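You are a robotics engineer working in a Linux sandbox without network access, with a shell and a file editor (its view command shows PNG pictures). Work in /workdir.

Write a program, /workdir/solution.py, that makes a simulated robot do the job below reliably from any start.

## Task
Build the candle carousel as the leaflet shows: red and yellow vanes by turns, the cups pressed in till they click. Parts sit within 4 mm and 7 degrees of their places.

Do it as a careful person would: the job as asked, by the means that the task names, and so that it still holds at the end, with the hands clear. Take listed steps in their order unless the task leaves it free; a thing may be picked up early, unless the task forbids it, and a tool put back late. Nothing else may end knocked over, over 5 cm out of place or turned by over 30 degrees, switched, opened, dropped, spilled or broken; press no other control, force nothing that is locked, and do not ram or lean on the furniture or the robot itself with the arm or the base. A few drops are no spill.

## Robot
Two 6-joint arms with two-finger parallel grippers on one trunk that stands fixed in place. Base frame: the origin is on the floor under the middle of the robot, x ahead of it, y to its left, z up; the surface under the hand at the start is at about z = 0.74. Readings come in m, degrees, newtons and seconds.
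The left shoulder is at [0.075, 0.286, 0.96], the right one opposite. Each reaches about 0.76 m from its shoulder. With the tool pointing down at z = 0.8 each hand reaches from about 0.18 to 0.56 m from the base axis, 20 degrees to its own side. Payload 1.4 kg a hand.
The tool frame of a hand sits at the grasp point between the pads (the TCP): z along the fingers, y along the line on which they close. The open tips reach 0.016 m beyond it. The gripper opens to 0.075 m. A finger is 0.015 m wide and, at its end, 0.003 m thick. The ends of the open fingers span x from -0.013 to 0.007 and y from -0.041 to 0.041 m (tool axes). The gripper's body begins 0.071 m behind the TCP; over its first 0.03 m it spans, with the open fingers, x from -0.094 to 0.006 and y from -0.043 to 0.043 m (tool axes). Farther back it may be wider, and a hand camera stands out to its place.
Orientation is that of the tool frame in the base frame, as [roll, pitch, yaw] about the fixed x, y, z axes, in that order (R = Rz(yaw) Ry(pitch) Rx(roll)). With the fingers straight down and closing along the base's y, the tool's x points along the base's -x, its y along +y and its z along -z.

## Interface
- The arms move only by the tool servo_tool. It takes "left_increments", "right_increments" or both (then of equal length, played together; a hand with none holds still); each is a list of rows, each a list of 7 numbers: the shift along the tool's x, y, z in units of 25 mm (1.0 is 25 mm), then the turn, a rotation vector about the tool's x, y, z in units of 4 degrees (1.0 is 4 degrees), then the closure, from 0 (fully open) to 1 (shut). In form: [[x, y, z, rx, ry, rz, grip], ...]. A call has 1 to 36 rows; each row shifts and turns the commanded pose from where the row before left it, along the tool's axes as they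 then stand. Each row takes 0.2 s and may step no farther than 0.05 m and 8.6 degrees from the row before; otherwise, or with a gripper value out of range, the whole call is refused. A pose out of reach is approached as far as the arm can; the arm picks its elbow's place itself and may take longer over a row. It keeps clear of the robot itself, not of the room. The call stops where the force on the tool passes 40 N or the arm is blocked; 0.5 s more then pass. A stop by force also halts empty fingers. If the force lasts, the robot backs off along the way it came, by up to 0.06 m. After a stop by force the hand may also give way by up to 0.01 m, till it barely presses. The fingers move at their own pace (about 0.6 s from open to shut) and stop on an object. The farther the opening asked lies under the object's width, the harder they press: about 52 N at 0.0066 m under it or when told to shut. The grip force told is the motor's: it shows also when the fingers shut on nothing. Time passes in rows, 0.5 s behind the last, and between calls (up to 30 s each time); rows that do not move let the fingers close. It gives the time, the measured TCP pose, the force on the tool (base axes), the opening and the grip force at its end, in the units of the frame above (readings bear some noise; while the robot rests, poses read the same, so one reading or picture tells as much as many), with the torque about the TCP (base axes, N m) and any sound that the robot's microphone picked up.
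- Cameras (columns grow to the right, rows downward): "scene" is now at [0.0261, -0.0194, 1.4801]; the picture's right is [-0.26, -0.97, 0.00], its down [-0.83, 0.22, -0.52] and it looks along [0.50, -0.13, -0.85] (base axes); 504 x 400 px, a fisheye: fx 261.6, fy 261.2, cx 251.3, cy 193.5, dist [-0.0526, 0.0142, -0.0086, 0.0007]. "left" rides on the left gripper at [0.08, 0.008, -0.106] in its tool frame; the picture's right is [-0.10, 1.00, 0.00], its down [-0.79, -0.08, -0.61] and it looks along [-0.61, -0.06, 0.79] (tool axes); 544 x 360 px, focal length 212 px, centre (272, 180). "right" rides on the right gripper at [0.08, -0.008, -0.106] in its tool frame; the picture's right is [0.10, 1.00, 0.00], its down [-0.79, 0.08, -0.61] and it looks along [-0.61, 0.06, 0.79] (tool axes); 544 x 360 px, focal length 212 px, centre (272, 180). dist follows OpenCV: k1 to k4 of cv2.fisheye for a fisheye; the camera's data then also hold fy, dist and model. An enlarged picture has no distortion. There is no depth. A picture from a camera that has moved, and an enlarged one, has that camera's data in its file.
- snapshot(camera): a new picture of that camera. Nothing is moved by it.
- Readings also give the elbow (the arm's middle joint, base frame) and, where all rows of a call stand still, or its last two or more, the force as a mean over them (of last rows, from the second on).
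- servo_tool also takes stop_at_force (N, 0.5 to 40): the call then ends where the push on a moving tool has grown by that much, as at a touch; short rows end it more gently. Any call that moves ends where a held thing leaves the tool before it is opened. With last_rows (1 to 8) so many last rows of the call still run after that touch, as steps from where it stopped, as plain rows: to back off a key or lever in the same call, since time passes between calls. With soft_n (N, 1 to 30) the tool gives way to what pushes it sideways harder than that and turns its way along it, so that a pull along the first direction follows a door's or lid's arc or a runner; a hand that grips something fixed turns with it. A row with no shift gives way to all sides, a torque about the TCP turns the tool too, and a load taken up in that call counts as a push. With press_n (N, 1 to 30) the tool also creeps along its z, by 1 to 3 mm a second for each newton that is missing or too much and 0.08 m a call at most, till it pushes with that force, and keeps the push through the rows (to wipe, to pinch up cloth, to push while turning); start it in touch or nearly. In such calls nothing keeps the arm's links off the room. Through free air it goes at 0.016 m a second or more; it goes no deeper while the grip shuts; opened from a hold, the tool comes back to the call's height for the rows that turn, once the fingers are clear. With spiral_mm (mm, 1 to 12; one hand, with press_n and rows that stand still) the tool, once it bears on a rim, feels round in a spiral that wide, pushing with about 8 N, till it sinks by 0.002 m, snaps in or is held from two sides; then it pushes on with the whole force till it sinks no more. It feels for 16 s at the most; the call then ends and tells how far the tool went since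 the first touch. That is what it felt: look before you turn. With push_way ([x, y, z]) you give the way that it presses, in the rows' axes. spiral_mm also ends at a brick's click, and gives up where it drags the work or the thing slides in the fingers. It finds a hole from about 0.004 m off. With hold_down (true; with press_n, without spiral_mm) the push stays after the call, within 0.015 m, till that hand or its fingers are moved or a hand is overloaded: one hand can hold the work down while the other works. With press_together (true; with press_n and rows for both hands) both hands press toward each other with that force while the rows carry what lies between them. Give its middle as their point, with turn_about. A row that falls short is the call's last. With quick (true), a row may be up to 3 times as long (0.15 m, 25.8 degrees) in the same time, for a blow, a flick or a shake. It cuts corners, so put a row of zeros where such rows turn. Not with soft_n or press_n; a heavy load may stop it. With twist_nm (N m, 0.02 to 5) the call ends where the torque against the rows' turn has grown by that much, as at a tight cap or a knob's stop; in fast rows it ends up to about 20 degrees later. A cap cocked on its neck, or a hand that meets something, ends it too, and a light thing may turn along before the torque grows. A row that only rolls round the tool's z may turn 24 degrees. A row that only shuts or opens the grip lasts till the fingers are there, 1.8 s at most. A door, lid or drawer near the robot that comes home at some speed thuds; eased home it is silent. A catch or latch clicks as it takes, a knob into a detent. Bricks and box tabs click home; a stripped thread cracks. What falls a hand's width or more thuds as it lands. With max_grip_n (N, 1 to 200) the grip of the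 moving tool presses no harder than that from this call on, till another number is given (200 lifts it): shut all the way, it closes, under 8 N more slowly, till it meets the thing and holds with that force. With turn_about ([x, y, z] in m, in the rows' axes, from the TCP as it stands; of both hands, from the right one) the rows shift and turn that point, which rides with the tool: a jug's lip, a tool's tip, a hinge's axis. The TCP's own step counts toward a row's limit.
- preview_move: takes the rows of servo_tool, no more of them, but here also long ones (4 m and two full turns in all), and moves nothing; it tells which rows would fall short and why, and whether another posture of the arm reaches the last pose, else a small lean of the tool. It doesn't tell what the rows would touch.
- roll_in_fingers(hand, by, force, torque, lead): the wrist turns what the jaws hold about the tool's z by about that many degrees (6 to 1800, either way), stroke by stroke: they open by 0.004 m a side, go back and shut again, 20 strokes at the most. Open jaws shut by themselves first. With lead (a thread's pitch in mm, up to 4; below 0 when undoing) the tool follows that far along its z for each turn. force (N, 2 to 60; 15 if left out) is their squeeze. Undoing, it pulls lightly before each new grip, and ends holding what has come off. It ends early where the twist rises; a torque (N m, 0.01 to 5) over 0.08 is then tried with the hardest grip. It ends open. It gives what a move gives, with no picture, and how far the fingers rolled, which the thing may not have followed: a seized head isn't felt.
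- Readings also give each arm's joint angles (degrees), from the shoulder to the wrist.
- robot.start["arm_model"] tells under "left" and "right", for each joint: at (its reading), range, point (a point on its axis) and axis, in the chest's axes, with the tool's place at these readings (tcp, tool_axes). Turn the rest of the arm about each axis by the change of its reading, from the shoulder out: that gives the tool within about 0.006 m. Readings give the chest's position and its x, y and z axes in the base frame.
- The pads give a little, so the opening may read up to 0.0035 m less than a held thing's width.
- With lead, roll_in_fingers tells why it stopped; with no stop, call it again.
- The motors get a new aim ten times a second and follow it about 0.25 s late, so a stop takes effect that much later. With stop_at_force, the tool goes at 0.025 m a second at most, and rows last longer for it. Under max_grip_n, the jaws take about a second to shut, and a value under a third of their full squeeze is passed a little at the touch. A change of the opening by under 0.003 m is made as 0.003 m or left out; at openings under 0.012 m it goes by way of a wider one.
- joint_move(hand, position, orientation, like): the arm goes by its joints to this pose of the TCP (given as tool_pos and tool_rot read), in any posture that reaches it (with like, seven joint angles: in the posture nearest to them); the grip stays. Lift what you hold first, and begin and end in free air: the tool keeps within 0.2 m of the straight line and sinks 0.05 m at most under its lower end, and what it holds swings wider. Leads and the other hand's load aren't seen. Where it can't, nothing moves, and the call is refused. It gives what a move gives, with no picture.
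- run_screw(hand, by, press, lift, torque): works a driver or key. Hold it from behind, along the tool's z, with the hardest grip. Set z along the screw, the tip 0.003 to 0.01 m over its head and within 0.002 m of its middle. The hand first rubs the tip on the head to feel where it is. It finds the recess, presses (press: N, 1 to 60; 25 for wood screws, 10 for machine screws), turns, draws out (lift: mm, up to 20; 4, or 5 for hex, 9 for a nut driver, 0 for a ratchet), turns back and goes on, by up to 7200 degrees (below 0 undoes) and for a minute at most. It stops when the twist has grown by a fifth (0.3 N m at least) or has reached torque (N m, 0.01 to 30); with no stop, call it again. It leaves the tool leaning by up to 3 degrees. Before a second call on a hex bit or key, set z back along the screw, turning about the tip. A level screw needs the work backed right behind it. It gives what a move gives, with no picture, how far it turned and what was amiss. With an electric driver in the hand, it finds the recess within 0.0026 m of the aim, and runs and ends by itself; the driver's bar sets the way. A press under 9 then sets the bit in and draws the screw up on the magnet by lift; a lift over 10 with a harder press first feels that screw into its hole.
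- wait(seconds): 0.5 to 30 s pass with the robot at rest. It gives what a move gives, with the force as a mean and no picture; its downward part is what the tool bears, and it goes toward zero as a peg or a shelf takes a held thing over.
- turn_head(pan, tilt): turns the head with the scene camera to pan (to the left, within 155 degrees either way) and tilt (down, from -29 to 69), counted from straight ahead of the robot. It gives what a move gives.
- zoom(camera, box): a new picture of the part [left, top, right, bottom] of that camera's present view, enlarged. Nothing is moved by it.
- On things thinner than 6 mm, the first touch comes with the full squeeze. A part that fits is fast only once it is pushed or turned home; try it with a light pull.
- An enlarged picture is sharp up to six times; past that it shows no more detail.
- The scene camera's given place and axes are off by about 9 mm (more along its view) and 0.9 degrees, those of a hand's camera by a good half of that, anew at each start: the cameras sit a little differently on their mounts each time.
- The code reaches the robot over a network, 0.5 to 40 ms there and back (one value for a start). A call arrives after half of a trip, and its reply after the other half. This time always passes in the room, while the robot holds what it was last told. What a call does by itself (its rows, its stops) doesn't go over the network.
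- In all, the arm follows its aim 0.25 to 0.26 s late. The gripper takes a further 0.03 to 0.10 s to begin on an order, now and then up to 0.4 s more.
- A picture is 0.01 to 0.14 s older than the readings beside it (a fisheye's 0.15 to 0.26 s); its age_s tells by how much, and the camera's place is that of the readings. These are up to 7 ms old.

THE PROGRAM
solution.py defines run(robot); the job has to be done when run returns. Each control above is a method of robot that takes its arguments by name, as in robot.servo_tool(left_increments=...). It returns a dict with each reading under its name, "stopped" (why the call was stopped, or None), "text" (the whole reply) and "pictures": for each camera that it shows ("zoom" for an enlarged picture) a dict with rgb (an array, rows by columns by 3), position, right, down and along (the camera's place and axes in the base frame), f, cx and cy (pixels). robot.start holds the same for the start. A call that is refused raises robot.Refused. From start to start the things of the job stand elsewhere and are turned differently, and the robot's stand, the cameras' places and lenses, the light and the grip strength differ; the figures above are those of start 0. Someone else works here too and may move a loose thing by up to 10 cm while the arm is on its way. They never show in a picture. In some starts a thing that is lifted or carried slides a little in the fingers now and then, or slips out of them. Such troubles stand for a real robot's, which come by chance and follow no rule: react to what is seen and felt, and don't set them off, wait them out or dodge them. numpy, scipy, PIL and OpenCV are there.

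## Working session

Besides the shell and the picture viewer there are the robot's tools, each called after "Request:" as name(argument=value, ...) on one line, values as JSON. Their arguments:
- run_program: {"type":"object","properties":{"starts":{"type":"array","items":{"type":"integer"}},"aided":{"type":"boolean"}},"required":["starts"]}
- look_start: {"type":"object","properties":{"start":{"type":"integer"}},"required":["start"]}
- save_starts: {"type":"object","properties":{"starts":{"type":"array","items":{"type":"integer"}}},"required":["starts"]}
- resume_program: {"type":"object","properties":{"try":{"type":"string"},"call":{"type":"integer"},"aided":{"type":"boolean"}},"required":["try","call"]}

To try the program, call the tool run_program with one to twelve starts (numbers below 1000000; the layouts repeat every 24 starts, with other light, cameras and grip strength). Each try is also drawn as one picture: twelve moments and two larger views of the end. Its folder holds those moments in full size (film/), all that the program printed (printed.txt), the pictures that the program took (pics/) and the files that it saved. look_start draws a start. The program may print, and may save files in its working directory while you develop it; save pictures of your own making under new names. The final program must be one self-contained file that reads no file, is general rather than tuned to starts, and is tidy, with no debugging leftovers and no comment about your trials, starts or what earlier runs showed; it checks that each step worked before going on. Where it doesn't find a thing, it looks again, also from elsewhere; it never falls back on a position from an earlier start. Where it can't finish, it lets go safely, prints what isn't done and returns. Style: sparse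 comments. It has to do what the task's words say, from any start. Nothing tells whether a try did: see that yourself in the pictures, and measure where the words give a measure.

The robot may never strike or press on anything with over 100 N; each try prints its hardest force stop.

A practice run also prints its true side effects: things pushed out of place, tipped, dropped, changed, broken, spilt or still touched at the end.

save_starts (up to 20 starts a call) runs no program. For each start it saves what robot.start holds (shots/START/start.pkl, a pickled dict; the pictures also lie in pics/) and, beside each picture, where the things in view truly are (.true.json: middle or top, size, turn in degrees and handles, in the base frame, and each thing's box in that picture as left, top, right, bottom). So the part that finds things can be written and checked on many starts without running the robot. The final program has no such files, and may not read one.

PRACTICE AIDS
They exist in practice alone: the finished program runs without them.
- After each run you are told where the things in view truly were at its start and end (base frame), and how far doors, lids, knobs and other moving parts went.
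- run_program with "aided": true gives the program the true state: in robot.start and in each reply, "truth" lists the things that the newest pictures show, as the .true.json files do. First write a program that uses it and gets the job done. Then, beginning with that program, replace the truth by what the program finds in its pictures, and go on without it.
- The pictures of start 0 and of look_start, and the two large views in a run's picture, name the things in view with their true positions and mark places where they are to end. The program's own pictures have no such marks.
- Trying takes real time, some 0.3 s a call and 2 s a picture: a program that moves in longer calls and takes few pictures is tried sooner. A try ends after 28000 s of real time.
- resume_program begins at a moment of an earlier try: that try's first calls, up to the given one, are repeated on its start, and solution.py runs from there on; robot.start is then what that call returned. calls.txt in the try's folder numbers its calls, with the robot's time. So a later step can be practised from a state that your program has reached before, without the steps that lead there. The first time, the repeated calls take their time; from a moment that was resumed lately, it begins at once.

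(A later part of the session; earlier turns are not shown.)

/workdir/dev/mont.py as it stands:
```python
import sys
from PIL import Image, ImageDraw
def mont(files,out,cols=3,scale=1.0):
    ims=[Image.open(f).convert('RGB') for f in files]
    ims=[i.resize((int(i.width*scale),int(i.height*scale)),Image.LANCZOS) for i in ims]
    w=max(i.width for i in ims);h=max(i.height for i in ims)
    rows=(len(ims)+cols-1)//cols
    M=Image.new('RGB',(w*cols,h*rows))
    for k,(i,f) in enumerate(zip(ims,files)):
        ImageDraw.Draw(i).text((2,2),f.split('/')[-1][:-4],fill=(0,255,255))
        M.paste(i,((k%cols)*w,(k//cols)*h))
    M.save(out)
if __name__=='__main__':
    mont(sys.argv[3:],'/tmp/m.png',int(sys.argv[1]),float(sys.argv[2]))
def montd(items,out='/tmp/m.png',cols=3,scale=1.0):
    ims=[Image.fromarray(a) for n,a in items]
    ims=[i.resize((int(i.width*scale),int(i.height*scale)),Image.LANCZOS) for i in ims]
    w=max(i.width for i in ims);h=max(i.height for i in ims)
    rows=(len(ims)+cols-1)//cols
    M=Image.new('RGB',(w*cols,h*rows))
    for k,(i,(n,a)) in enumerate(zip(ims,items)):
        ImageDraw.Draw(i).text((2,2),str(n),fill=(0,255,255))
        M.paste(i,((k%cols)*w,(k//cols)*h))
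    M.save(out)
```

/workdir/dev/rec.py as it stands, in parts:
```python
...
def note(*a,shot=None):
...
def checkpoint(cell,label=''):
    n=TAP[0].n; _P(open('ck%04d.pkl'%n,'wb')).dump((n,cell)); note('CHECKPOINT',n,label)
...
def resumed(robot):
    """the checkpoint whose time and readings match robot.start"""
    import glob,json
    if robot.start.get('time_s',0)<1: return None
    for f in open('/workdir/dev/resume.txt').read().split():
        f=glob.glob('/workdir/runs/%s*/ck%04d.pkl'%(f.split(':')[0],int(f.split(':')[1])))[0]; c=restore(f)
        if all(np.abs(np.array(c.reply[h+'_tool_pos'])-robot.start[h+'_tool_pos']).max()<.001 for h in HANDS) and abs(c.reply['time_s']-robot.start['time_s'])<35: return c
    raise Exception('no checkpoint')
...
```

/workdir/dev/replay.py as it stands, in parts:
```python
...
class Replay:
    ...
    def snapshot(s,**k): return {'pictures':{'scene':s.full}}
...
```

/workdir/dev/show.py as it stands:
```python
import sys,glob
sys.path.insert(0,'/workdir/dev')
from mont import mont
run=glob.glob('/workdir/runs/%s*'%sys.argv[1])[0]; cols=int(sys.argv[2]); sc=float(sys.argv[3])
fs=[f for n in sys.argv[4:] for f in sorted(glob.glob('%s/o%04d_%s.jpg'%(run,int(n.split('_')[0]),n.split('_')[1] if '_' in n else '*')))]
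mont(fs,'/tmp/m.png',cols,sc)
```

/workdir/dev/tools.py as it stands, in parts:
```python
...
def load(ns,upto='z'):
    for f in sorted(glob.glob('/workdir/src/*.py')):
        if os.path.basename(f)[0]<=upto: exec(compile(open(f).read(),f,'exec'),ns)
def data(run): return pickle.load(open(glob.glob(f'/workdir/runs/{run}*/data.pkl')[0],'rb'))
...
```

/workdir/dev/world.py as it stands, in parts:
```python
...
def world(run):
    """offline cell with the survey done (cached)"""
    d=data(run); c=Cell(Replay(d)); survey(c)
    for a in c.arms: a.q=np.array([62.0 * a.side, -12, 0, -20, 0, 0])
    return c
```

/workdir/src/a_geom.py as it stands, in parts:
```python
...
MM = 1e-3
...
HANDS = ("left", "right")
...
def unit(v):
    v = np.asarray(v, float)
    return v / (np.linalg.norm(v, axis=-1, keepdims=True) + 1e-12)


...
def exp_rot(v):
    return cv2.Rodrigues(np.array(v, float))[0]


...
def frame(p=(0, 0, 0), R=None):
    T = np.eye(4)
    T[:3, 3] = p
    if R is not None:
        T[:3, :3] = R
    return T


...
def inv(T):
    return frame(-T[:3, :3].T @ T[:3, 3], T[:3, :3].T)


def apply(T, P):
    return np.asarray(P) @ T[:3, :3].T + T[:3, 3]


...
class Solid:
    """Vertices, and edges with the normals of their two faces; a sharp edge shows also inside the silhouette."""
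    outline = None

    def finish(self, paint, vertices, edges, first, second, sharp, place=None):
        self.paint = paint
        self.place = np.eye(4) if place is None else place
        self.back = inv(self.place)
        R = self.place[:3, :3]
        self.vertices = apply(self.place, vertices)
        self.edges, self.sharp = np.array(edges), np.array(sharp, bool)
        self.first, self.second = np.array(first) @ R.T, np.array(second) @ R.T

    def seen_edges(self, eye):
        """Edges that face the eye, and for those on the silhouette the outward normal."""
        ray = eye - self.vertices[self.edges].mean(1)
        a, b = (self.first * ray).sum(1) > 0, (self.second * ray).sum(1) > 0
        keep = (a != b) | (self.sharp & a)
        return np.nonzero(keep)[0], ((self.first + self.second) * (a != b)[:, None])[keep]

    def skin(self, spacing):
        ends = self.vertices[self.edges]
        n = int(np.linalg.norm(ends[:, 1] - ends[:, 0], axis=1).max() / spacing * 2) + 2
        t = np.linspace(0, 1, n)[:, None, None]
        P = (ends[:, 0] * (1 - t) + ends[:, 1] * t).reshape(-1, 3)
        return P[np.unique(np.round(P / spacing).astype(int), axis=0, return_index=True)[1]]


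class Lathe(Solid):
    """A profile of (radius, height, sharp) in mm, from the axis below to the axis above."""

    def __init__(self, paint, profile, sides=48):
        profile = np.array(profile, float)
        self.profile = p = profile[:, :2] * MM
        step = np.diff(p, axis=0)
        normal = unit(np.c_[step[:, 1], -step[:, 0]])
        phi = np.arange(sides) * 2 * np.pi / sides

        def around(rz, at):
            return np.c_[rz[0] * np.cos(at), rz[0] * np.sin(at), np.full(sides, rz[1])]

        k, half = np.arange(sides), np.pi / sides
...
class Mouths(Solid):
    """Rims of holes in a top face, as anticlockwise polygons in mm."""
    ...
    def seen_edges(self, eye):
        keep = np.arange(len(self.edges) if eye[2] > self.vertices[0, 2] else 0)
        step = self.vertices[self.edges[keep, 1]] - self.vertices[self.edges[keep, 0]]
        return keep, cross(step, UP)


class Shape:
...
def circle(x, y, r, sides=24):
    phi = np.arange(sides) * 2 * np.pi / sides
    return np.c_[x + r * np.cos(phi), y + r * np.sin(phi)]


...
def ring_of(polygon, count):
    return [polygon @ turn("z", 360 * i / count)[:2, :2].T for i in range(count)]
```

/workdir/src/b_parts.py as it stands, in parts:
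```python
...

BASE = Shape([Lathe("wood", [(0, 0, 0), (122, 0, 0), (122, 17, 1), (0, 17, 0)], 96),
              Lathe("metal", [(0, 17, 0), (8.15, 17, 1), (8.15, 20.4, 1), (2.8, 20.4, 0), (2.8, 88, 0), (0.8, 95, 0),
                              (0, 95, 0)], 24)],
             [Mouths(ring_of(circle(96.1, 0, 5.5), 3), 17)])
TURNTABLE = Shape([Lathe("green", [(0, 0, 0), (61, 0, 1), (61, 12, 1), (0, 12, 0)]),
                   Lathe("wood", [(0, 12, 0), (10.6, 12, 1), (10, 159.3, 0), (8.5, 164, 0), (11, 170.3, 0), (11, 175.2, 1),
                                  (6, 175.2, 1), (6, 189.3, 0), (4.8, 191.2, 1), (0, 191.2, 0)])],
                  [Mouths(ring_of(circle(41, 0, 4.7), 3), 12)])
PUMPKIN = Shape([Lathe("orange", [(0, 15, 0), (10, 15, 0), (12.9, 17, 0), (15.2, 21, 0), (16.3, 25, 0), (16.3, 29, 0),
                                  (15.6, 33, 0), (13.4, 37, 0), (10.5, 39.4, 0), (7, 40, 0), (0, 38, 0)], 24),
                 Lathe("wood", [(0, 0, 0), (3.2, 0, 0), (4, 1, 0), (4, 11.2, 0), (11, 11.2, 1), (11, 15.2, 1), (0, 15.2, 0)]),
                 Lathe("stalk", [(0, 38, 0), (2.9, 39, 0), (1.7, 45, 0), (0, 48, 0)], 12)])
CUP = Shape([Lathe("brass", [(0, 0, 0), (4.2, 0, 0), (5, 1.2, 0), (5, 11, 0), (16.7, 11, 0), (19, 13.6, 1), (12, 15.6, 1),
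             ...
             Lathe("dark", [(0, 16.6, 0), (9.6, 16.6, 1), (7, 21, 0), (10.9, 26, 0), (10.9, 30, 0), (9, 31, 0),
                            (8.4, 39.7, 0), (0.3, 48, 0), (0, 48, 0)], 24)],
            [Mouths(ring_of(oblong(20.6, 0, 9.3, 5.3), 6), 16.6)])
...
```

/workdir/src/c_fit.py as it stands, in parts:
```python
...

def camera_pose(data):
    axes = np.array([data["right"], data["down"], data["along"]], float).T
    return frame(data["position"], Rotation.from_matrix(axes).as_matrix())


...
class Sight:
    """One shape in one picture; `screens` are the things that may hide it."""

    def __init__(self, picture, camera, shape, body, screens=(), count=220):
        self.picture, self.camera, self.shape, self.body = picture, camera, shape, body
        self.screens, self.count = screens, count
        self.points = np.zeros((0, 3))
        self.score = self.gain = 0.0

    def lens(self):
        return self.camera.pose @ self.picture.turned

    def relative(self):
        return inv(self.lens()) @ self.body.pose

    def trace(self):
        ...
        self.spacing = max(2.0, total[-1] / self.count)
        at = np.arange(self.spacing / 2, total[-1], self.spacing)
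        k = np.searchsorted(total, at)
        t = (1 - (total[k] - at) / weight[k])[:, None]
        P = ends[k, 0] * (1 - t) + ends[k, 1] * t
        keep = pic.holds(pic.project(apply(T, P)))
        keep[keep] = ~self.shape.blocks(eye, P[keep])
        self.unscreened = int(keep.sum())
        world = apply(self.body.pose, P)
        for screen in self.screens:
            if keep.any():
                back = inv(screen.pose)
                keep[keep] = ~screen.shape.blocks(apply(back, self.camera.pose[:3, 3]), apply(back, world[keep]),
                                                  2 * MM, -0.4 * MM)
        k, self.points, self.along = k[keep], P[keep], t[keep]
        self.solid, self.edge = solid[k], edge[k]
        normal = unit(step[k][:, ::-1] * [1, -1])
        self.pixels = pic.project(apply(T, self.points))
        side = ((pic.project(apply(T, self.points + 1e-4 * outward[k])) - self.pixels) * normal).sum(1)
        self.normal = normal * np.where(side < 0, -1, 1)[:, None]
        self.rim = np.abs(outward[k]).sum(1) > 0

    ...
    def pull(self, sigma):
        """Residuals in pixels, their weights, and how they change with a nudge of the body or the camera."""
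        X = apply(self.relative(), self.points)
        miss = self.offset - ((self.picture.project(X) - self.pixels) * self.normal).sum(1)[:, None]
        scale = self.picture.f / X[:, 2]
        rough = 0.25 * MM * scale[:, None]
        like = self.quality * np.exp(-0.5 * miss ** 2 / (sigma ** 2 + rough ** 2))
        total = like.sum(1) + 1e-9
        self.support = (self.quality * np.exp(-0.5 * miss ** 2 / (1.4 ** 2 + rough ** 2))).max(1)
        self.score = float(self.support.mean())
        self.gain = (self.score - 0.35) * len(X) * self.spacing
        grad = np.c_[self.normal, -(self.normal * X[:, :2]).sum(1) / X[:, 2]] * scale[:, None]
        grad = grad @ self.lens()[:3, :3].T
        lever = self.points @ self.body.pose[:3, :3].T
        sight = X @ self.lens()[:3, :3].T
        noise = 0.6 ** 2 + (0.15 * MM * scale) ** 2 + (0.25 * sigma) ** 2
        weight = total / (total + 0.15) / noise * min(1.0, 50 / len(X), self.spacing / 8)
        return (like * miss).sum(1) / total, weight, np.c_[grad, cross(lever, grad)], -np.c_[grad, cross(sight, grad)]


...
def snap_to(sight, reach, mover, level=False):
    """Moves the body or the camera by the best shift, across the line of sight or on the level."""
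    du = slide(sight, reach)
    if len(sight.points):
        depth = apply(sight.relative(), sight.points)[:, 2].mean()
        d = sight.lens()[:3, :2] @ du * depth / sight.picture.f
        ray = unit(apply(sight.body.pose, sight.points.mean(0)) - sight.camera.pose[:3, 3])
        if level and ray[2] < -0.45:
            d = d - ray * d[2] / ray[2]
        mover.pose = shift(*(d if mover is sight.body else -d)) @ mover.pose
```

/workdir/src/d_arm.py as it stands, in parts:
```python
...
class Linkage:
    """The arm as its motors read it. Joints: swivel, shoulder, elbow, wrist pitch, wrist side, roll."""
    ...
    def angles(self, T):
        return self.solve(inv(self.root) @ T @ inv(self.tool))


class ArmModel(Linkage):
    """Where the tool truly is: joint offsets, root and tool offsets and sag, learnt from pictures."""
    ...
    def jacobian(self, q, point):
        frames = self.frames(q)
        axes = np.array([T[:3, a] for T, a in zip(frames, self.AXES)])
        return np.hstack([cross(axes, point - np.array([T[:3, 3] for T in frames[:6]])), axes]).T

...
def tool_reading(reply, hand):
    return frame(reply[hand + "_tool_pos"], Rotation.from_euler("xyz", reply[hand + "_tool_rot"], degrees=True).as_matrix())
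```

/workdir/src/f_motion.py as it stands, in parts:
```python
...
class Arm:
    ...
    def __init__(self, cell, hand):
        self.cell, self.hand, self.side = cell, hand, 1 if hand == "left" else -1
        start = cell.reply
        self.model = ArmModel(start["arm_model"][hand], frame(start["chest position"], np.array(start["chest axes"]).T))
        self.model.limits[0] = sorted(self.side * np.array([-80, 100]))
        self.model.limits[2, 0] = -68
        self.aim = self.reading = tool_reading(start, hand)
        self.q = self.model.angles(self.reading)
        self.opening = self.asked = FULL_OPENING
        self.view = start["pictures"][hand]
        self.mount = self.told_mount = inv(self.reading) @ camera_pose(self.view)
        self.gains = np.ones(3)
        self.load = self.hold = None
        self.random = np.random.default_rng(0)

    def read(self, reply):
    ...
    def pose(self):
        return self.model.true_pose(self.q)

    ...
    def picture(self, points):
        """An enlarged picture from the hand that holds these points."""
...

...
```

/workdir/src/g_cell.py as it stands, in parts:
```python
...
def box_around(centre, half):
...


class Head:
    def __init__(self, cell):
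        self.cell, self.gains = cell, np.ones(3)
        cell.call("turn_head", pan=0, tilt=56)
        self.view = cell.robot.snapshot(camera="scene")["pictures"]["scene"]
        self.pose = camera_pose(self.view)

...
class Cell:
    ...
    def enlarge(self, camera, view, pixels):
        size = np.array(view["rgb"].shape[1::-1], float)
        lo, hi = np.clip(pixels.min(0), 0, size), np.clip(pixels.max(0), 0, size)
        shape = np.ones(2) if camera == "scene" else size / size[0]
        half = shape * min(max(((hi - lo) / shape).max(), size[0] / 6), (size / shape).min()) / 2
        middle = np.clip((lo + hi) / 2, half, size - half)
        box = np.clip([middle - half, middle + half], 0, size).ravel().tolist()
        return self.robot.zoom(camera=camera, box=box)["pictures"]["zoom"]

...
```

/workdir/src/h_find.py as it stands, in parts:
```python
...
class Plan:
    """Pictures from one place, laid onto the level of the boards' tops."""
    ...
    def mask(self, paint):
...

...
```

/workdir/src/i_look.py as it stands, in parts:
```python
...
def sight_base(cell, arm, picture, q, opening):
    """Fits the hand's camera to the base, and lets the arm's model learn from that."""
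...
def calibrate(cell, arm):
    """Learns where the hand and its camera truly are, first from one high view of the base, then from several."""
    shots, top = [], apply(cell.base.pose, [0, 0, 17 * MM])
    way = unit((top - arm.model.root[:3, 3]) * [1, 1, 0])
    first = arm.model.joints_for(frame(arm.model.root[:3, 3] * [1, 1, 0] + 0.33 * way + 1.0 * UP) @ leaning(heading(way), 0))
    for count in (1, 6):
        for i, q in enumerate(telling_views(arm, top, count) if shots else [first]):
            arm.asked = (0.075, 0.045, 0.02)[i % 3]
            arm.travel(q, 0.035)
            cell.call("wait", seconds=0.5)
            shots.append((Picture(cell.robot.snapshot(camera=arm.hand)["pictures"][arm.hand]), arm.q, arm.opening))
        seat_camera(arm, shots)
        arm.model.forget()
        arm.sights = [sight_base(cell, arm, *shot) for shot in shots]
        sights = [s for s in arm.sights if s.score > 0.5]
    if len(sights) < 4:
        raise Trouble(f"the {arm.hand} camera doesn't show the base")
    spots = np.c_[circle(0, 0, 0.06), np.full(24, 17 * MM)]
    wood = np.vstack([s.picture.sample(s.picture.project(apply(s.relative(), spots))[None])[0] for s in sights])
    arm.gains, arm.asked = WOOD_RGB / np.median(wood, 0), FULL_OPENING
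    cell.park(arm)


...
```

View /tmp/m.png

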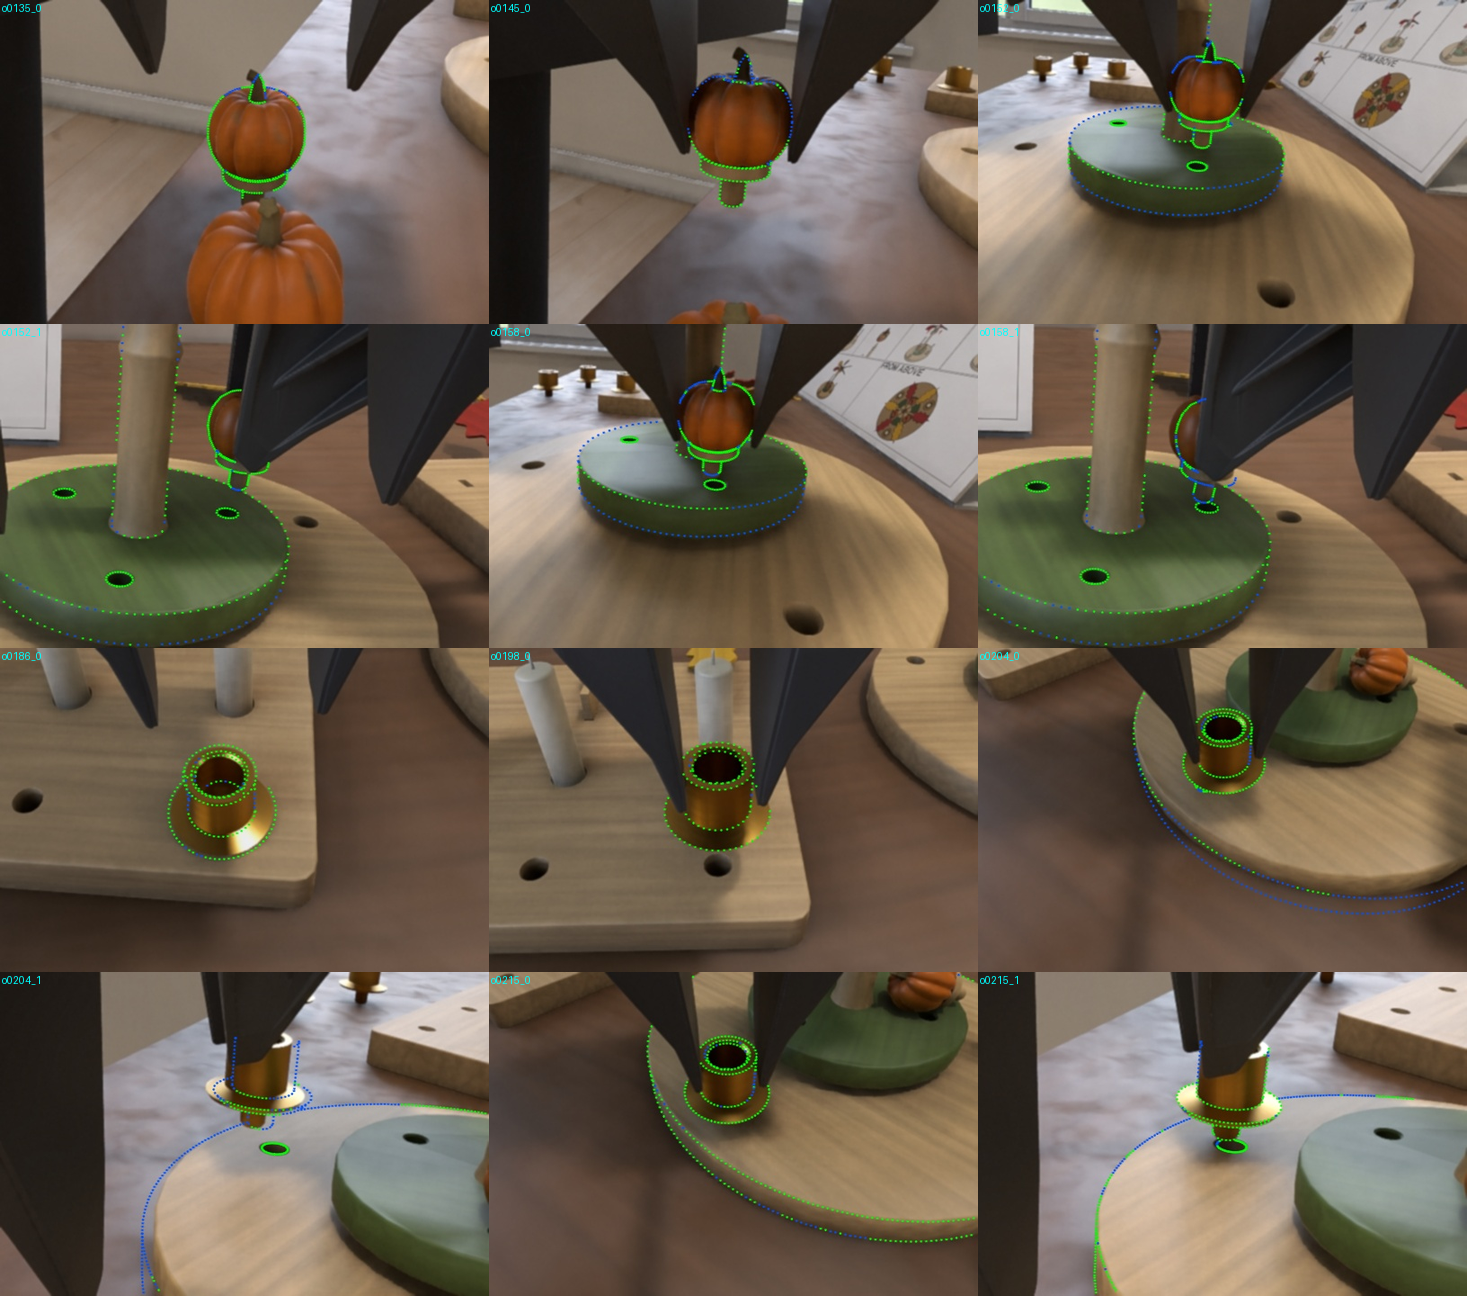

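```bash
cd /workdir/dev && cat > fit_k.py <<'E'
from tools import *
load(globals(),'g')
for run in ('017_start2','017_start3'):
    d=data(run); st=d['start']
    print([(l[4],int(l[2]['time_s']),[t['yaw'] for t in l[5] if 'turntable' in t['name']]) for l in d['L'] if l[5] and l[4]>122 and any('turntable' in t['name'] for t in l[5])][:14])
d=data('017_start2'); st=d['start']
for hand in HANDS:
    m=Linkage(st['arm_model'][hand],frame(st['chest position'],np.array(st['chest axes']).T)); M=ArmModel(st['arm_model'][hand],frame(st['chest position'],np.array(st['chest axes']).T))
    aim=tool_reading(st,hand); X=[];Y=[];N=[]
    for name,kw,s,text,n,_ in d['L']:
        if name!='servo_tool' or hand+'_increments' not in kw: continue
        if 'press_n' in kw: break
        for r in kw[hand+'_increments']: aim=aim@frame(np.array(r[:3])*.025,exp_rot(np.radians(np.array(r[3:6])*4)))
        T=tool_reading(s,hand); q=m.angles(T); qc=m.angles(aim); J=M.jacobian(q,T[:3,3])
        X.append(qc-q); Y.append(-J.T@np.r_[s[hand+'_contact_force'],s[hand+'_ft_torque']]); N.append(n)
    X=np.array(X);Y=np.array(Y)
    for j in range(6):
        p=np.polyfit(X[:,j],Y[:,j],1); print(hand,j,'K %.1f Nm/rad'%(p[0]*57.3),'off %.2f deg'%(-p[1]/p[0]),'res %.2f'%(Y[:,j]-np.polyval(p,X[:,j])).std(),'range',X[:,j].min().round(2),X[:,j].max().round(2))
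    if hand=='right':
        for n,x,y in zip(N,X,Y):
            if 106<n<126 or 158<n<177: print(n,x,y)
E
python3 fit_k.py
```

```text
[(123, 142, [-171.0]), (124, 143, [-171.0]), (125, 144, [-171.0]), (126, 145, [-171.0]), (127, 146, [-171.0]), (128, 147, [-171.0]), (129, 148, [-171.0]), (130, 148, [-171.0]), (131, 148, [-171.0]), (132, 149, [-171.0]), (133, 154, [-171.0]), (134, 156, [-171.0]), (135, 156, [-171.0]), (136, 157, [-171.0])]
[(123, 139, [-151.0]), (124, 140, [-151.0]), (125, 141, [-151.0]), (126, 142, [-151.0]), (127, 143, [-151.0]), (128, 144, [-151.0]), (129, 144, [-151.0]), (130, 144, [-151.0]), (131, 145, [-151.0]), (132, 150, [-151.0]), (133, 154, [-151.0]), (134, 154, [-151.0])]
left 0 K -5.1 Nm/rad off 0.58 deg res 0.22 range -0.34 0.43
left 1 K 46.5 Nm/rad off -0.08 deg res 0.67 range -1.09 2.52
left 2 K 52.1 Nm/rad off -0.04 deg res 0.47 range -0.88 1.22
left 3 K 3.8 Nm/rad off 0.81 deg res 0.31 range -3.29 1.03
left 4 K 0.7 Nm/rad off -1.90 deg res 0.09 range -0.69 0.44
left 5 K 1.6 Nm/rad off 0.11 deg res 0.06 range -0.52 0.51
right 0 K 67.1 Nm/rad off -0.11 deg res 0.41 range -0.53 2.29
right 1 K 50.6 Nm/rad off -0.16 deg res 0.79 range -1.61 4.69
right 2 K 25.9 Nm/rad off 0.21 deg res 0.50 range -2.43 1.31
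right 3 K 6.8 Nm/rad off -0.39 deg res 0.30 range -6.93 0.85
right 4 K 8.6 Nm/rad off -0.03 deg res 0.12 range -3.74 1.02
right 5 K 7.9 Nm/rad off 0.10 deg res 0.06 range -2.04 0.83
107 [-0.2   0.16  0.45 -1.48  0.26  0.09] [ 0.01 -0.32 -0.38 -0.22  0.01  0.04]
108 [-0.29 -0.02  0.65 -1.69  0.33  0.16] [ 0.11 -0.47 -0.36 -0.13  0.06  0.01]
109 [-0.28 -0.02  0.23 -1.25  0.13  0.21] [ 0.19 -0.2  -0.    0.07  0.08 -0.02]
110 [-0.24  0.15  0.42 -1.48 -0.1   0.34] [ 0.02 -0.25 -0.18 -0.05 -0.01  0.04]
111 [-0.21  0.18  0.07 -1.03 -0.32  0.47] [ 0.21 -0.54 -0.42 -0.17  0.11 -0.01]
112 [-0.17  0.03  0.53 -1.49 -0.61  0.43] [-0.12 -0.54 -0.41 -0.16 -0.03  0.06]
113 [-0.15  0.06  0.44 -1.38 -0.77  0.43] [-0.45 -0.22 -0.17 -0.07 -0.17  0.06]
114 [-0.13  0.16  0.42 -1.41 -0.89  0.5 ] [-0.23  0.15  0.22  0.12 -0.1   0.03]
115 [-0.28  0.29  0.2  -1.22 -0.72  0.56] [ 0.04 -0.13 -0.16 -0.13 -0.06  0.07]
116 [-0.29  0.21  0.31 -1.28 -0.58  0.47] [-0.22  0.09 -0.09 -0.12 -0.16  0.05]
117 [-0.17  0.19  0.21 -1.3  -0.63  0.08] [-0.14 -0.58 -0.42 -0.12 -0.02  0.02]
118 [-0.18 -0.09  0.69 -1.74 -0.43 -0.01] [ 0.22 -0.55 -0.45 -0.19  0.05  0.03]
119 [-0.2  -0.22  0.82 -1.84 -0.18  0.09] [-0.03 -0.34 -0.33 -0.16  0.01  0.  ]
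120 [-0.11 -0.09  0.97 -2.08 -0.34 -0.04] [-0.04  1.11  0.74  0.14 -0.11  0.01]
121 [-0.14  0.21  1.25 -2.33 -0.39  0.17] [-0.23  1.3   0.48 -0.11 -0.17  0.08]
124 [-0.15 -0.03  0.75 -1.59 -0.39  0.18] [-0.27  0.74  0.53  0.17 -0.09  0.01]
125 [-0.14 -0.29  0.21 -0.8  -0.4   0.17] [-0.24 -0.46 -0.78 -0.47 -0.07  0.09]
159 [ 0.89  1.23 -0.51 -2.02 -1.36 -0.65] [ 0.57  1.33 -0.54 -0.62 -0.28 -0.07]
160 [ 1.32  1.72 -0.8  -3.4  -1.76 -0.95] [ 0.99  1.55 -1.11 -0.96 -0.52 -0.18]
161 [ 1.73  2.03 -0.65 -5.2  -2.16 -1.55] [ 2.09  2.32 -0.86 -0.91 -0.45 -0.25]
162 [ 2.07  2.4  -0.65 -6.29 -2.23 -1.94] [ 2.66  2.49 -0.5  -0.66 -0.36 -0.36]
163 [ 2.18  2.45 -0.56 -6.2  -2.05 -2.04] [ 2.77  2.65 -0.86 -0.96 -0.24 -0.33]
164 [ 1.72  2.19 -0.35 -4.55 -1.19 -1.39] [ 2.76  2.14 -1.33 -1.18 -0.27 -0.15]
166 [ 1.74  2.6  -0.22 -4.94 -1.34 -1.34] [ 2.69  2.79 -0.95 -1.06 -0.4  -0.18]
167 [ 1.82  2.89 -0.01 -5.34 -1.84 -1.42] [ 3.17  3.37 -0.18 -0.59 -0.31 -0.25]
168 [ 1.8   3.05  0.13 -5.04 -2.3  -1.37] [ 2.49  3.09 -0.19 -0.54 -0.42 -0.26]
169 [ 1.84  3.4   0.29 -5.45 -2.5  -1.41] [ 2.8   4.64  0.31 -0.54 -0.58 -0.29]
170 [ 1.81  3.9   0.32 -5.8  -2.48 -1.32] [ 3.43  5.49  0.43 -0.73 -0.49 -0.31]
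171 [ 1.86  4.27  0.58 -6.5  -2.69 -1.45] [ 2.84  5.58  0.52 -0.7  -0.64 -0.29]
172 [ 1.9   4.69  0.75 -6.93 -3.01 -1.56] [ 3.5   5.76  0.51 -0.76 -0.5  -0.34]
175 [ 1.91  4.22  0.59 -6.31 -3.01 -1.57] [ 2.95  5.44  0.29 -0.84 -0.55 -0.31]
176 [ 1.91  3.74  0.48 -5.72 -3.02 -1.58] [ 2.45  5.44  0.58 -0.64 -0.69 -0.33]
```

```bash
cd /workdir && python3 dev/show.py 017_start2 3 0.9 65 91 245 257 304 316 337 359
```

```text
(no output)
```

View /tmp/m.png

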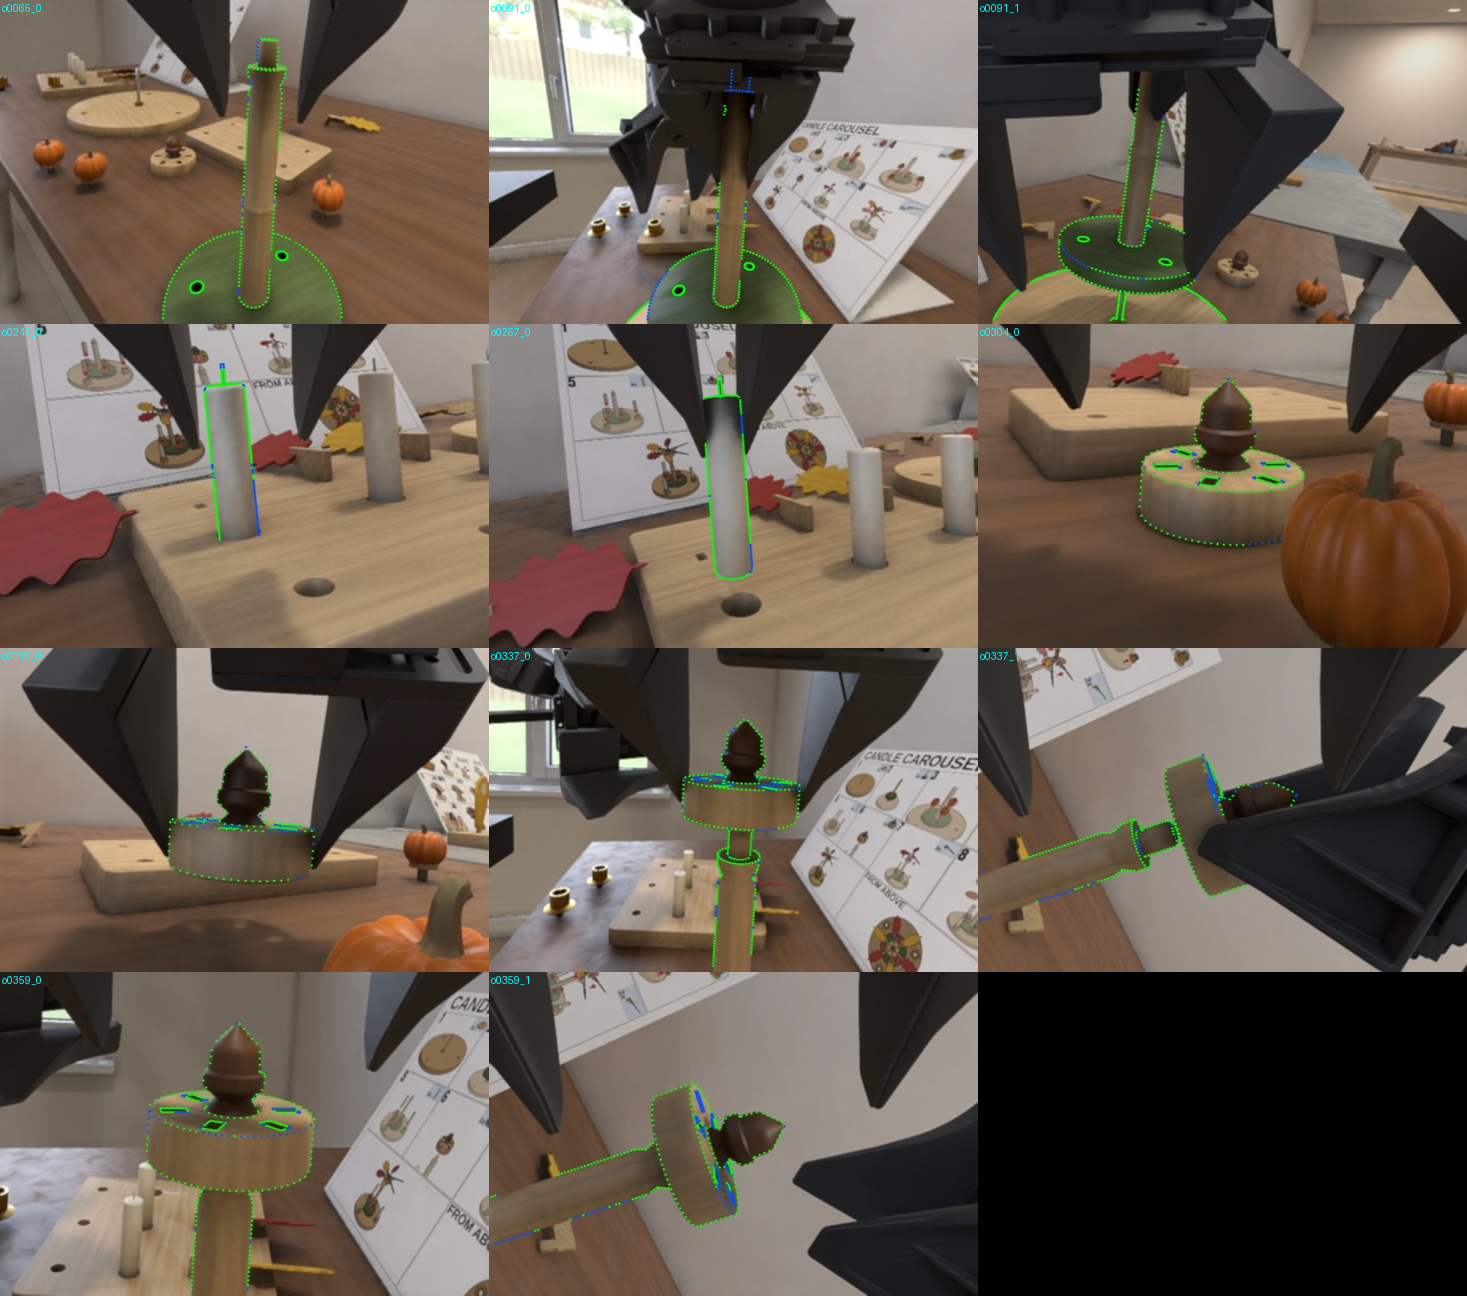

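```bash
cd /workdir
python3 - <<'E'
import re
def sub(f,a,b,n=1):
    s=open(f).read(); assert a in s,(f,a); open(f,'w').write(s.replace(a,b) if n==0 else s.replace(a,b,n))
A='src/a_geom.py'; B='src/b_parts.py'; C='src/c_fit.py'
sub(A,'''    """Vertices, and edges with the normals of their two faces; a sharp edge shows also inside the silhouette."""
    outline = None
''','''    """Vertices, and edges with the normals of their two faces; a sharp edge shows also inside the silhouette."""
    outline, rough = None, 0.15 * MM
''')
sub(A,'''    """A profile of (radius, height, sharp) in mm, from the axis below to the axis above."""

    def __init__(self, paint, profile, sides=48):
        profile = np.array(profile, float)
''','''    """A profile of (radius, height, sharp) in mm, from the axis below to the axis above, true to `rough` mm."""

    def __init__(self, paint, profile, sides=48, rough=0.15):
        profile, self.rough = np.array(profile, float), rough * MM
''')
sub(A,'''        keep = np.arange(len(self.edges) if eye[2] > self.vertices[0, 2] else 0)
''','''        keep = np.nonzero(unit(eye - self.vertices[self.edges[:, 0]])[:, 2] > 0.2)[0]
''')
sub(B,'''BASE = Shape([Lathe("wood", [(0, 0, 0), (122, 0, 0), (122, 17, 1), (0, 17, 0)], 96),
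              Lathe("metal", [(0, 17, 0), (8.15, 17, 1), (8.15, 20.4, 1), (2.8, 20.4, 0), (2.8, 88, 0), (0.8, 95, 0),
                              (0, 95, 0)], 24)],
             [Mouths(ring_of(circle(96.1, 0, 5.5), 3), 17)])''','''BASE = Shape([Lathe("wood", [(0, 3, 0), (122, 3, 0), (122, 20, 1), (0, 20, 0)], 96),
              Lathe("metal", [(0, 20, 0), (8.15, 20, 1), (8.15, 23.4, 1), (2.8, 23.4, 0), (2.8, 91, 0), (0.8, 98, 0),
                              (0, 98, 0)], 24)],
             [Mouths(ring_of(circle(96.1, 0, 5.5), 3), 20)])''')
sub(B,'''(10.6, 12, 1), (10, 159.3, 0), (8.5, 164, 0), (11, 170.3, 0), (11, 175.2, 1),
                                  (6, 175.2, 1), (6, 189.3, 0), (4.8, 191.2, 1), (0, 191.2, 0)])],''','''(10.6, 12, 1), (10.3, 87, 0), (11.6, 95, 0), (10.3, 101, 0), (10, 159.3, 0),
                                  (8.5, 164, 0), (11, 170.3, 0), (11, 175.2, 1), (6, 175.2, 1), (6, 189.3, 0), (4.8, 191.2, 1),
                                  (0, 191.2, 0)], rough=0.25)],''')
sub(B,'(0, 38, 0)], 24),','(0, 38, 0)], 24, 0.7),')
sub(B,'(1.7, 45, 0), (0, 48, 0)], 12)])','(1.7, 45, 0), (0, 48, 0)], 12, 1.2)])')
sub(B,'(0, 48, 0)], 24)],','(0, 48, 0)], 24, 0.3)],')
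sub(C,'''    """One shape in one picture; `screens` are the things that may hide it."""

    def __init__(self, picture, camera, shape, body, screens=(), count=220):
        self.picture, self.camera, self.shape, self.body = picture, camera, shape, body
        self.screens, self.count = screens, count
''','''    """One shape, at `seat` on the body, in one picture; `screens` are the things that may hide it."""

    def __init__(self, picture, camera, shape, body, screens=(), count=220, seat=np.eye(4)):
        self.picture, self.camera, self.shape, self.body = picture, camera, shape, body
        self.screens, self.count, self.seat = screens, count, seat
''')
sub(C,'''        return inv(self.lens()) @ self.body.pose
''','''        return inv(self.lens()) @ self.body.pose @ self.seat
''')
sub(C,'world = apply(self.body.pose, P)','world = apply(self.body.pose @ self.seat, P)')
sub(C,'''        self.solid, self.edge = solid[k], edge[k]
''','''        self.solid, self.edge = solid[k], edge[k]
        self.rough = np.array([s.rough for s in self.shape.drawn])[self.solid]
''')
sub(C,'rough = 0.25 * MM * scale[:, None]','rough = ((self.rough + 0.1 * MM) * scale)[:, None]')
sub(C,'lever = self.points @ self.body.pose[:3, :3].T','lever = apply(self.seat, self.points) @ self.body.pose[:3, :3].T')
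sub(C,'(0.15 * MM * scale) ** 2','(self.rough * scale) ** 2')
sub(C,'ray = unit(apply(sight.body.pose, sight.points.mean(0))','ray = unit(apply(sight.body.pose @ sight.seat, sight.points.mean(0))')
I='src/i_look.py'
sub(I,'[0, 0, 17 * MM]','[0, 0, 20 * MM]'); sub(I,'np.full(24, 17 * MM)','np.full(24, 20 * MM)')
sub(I,'''        arm.sights = [sight_base(cell, arm, *shot) for shot in shots]
        sights = [s for s in arm.sights if s.score > 0.5]
''','''        sights = [s for s in (sight_base(cell, arm, *shot) for shot in shots) if s.score > 0.5]
''')
F='src/f_motion.py'; G='src/g_cell.py'
sub(F,'''        self.view = start["pictures"][hand]
        self.mount = self.told_mount = inv(self.reading) @ camera_pose(self.view)
''','''        self.view = lens_of(start["pictures"][hand])
        self.mount = self.told_mount = inv(self.reading) @ camera_pose(self.view)
''')
sub(G,'self.view = cell.robot.snapshot(camera="scene")["pictures"]["scene"]','self.view = lens_of(cell.robot.snapshot(camera="scene")["pictures"]["scene"])')
sub(G,'size = np.array(view["rgb"].shape[1::-1], float)','size = view["size"]')
sub(C,'''def camera_pose(data):''','''def lens_of(data):
    return {**data, "rgb": None, "size": np.array(data["rgb"].shape[1::-1], float)}


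def camera_pose(data):''')
E
cd dev; cat > t_hub.py <<'E'
from world import *
ims=[]
for run in ['013_start7','013_start8','013_start2']:
    c=world(run); h=c.head; tiles=[h.picture(box_around([0.52, y, 0.76], [0.29, 0.24, 0])) for y in (0.4, 0, -0.4)]
    p=Plan(tiles,h.pose); im=np.clip(p.rgb,0,255).astype(np.uint8); m=im.copy(); m[p.mask('wood')]=(255,0,255); m[p.mask('red')]=(0,255,255)
    ims+=[(run,im[::-1,::-1].copy()),('',m[::-1,::-1].copy())]
montd(ims,cols=2)
E
python3 t_hub.py
```

```text
(no output)
```

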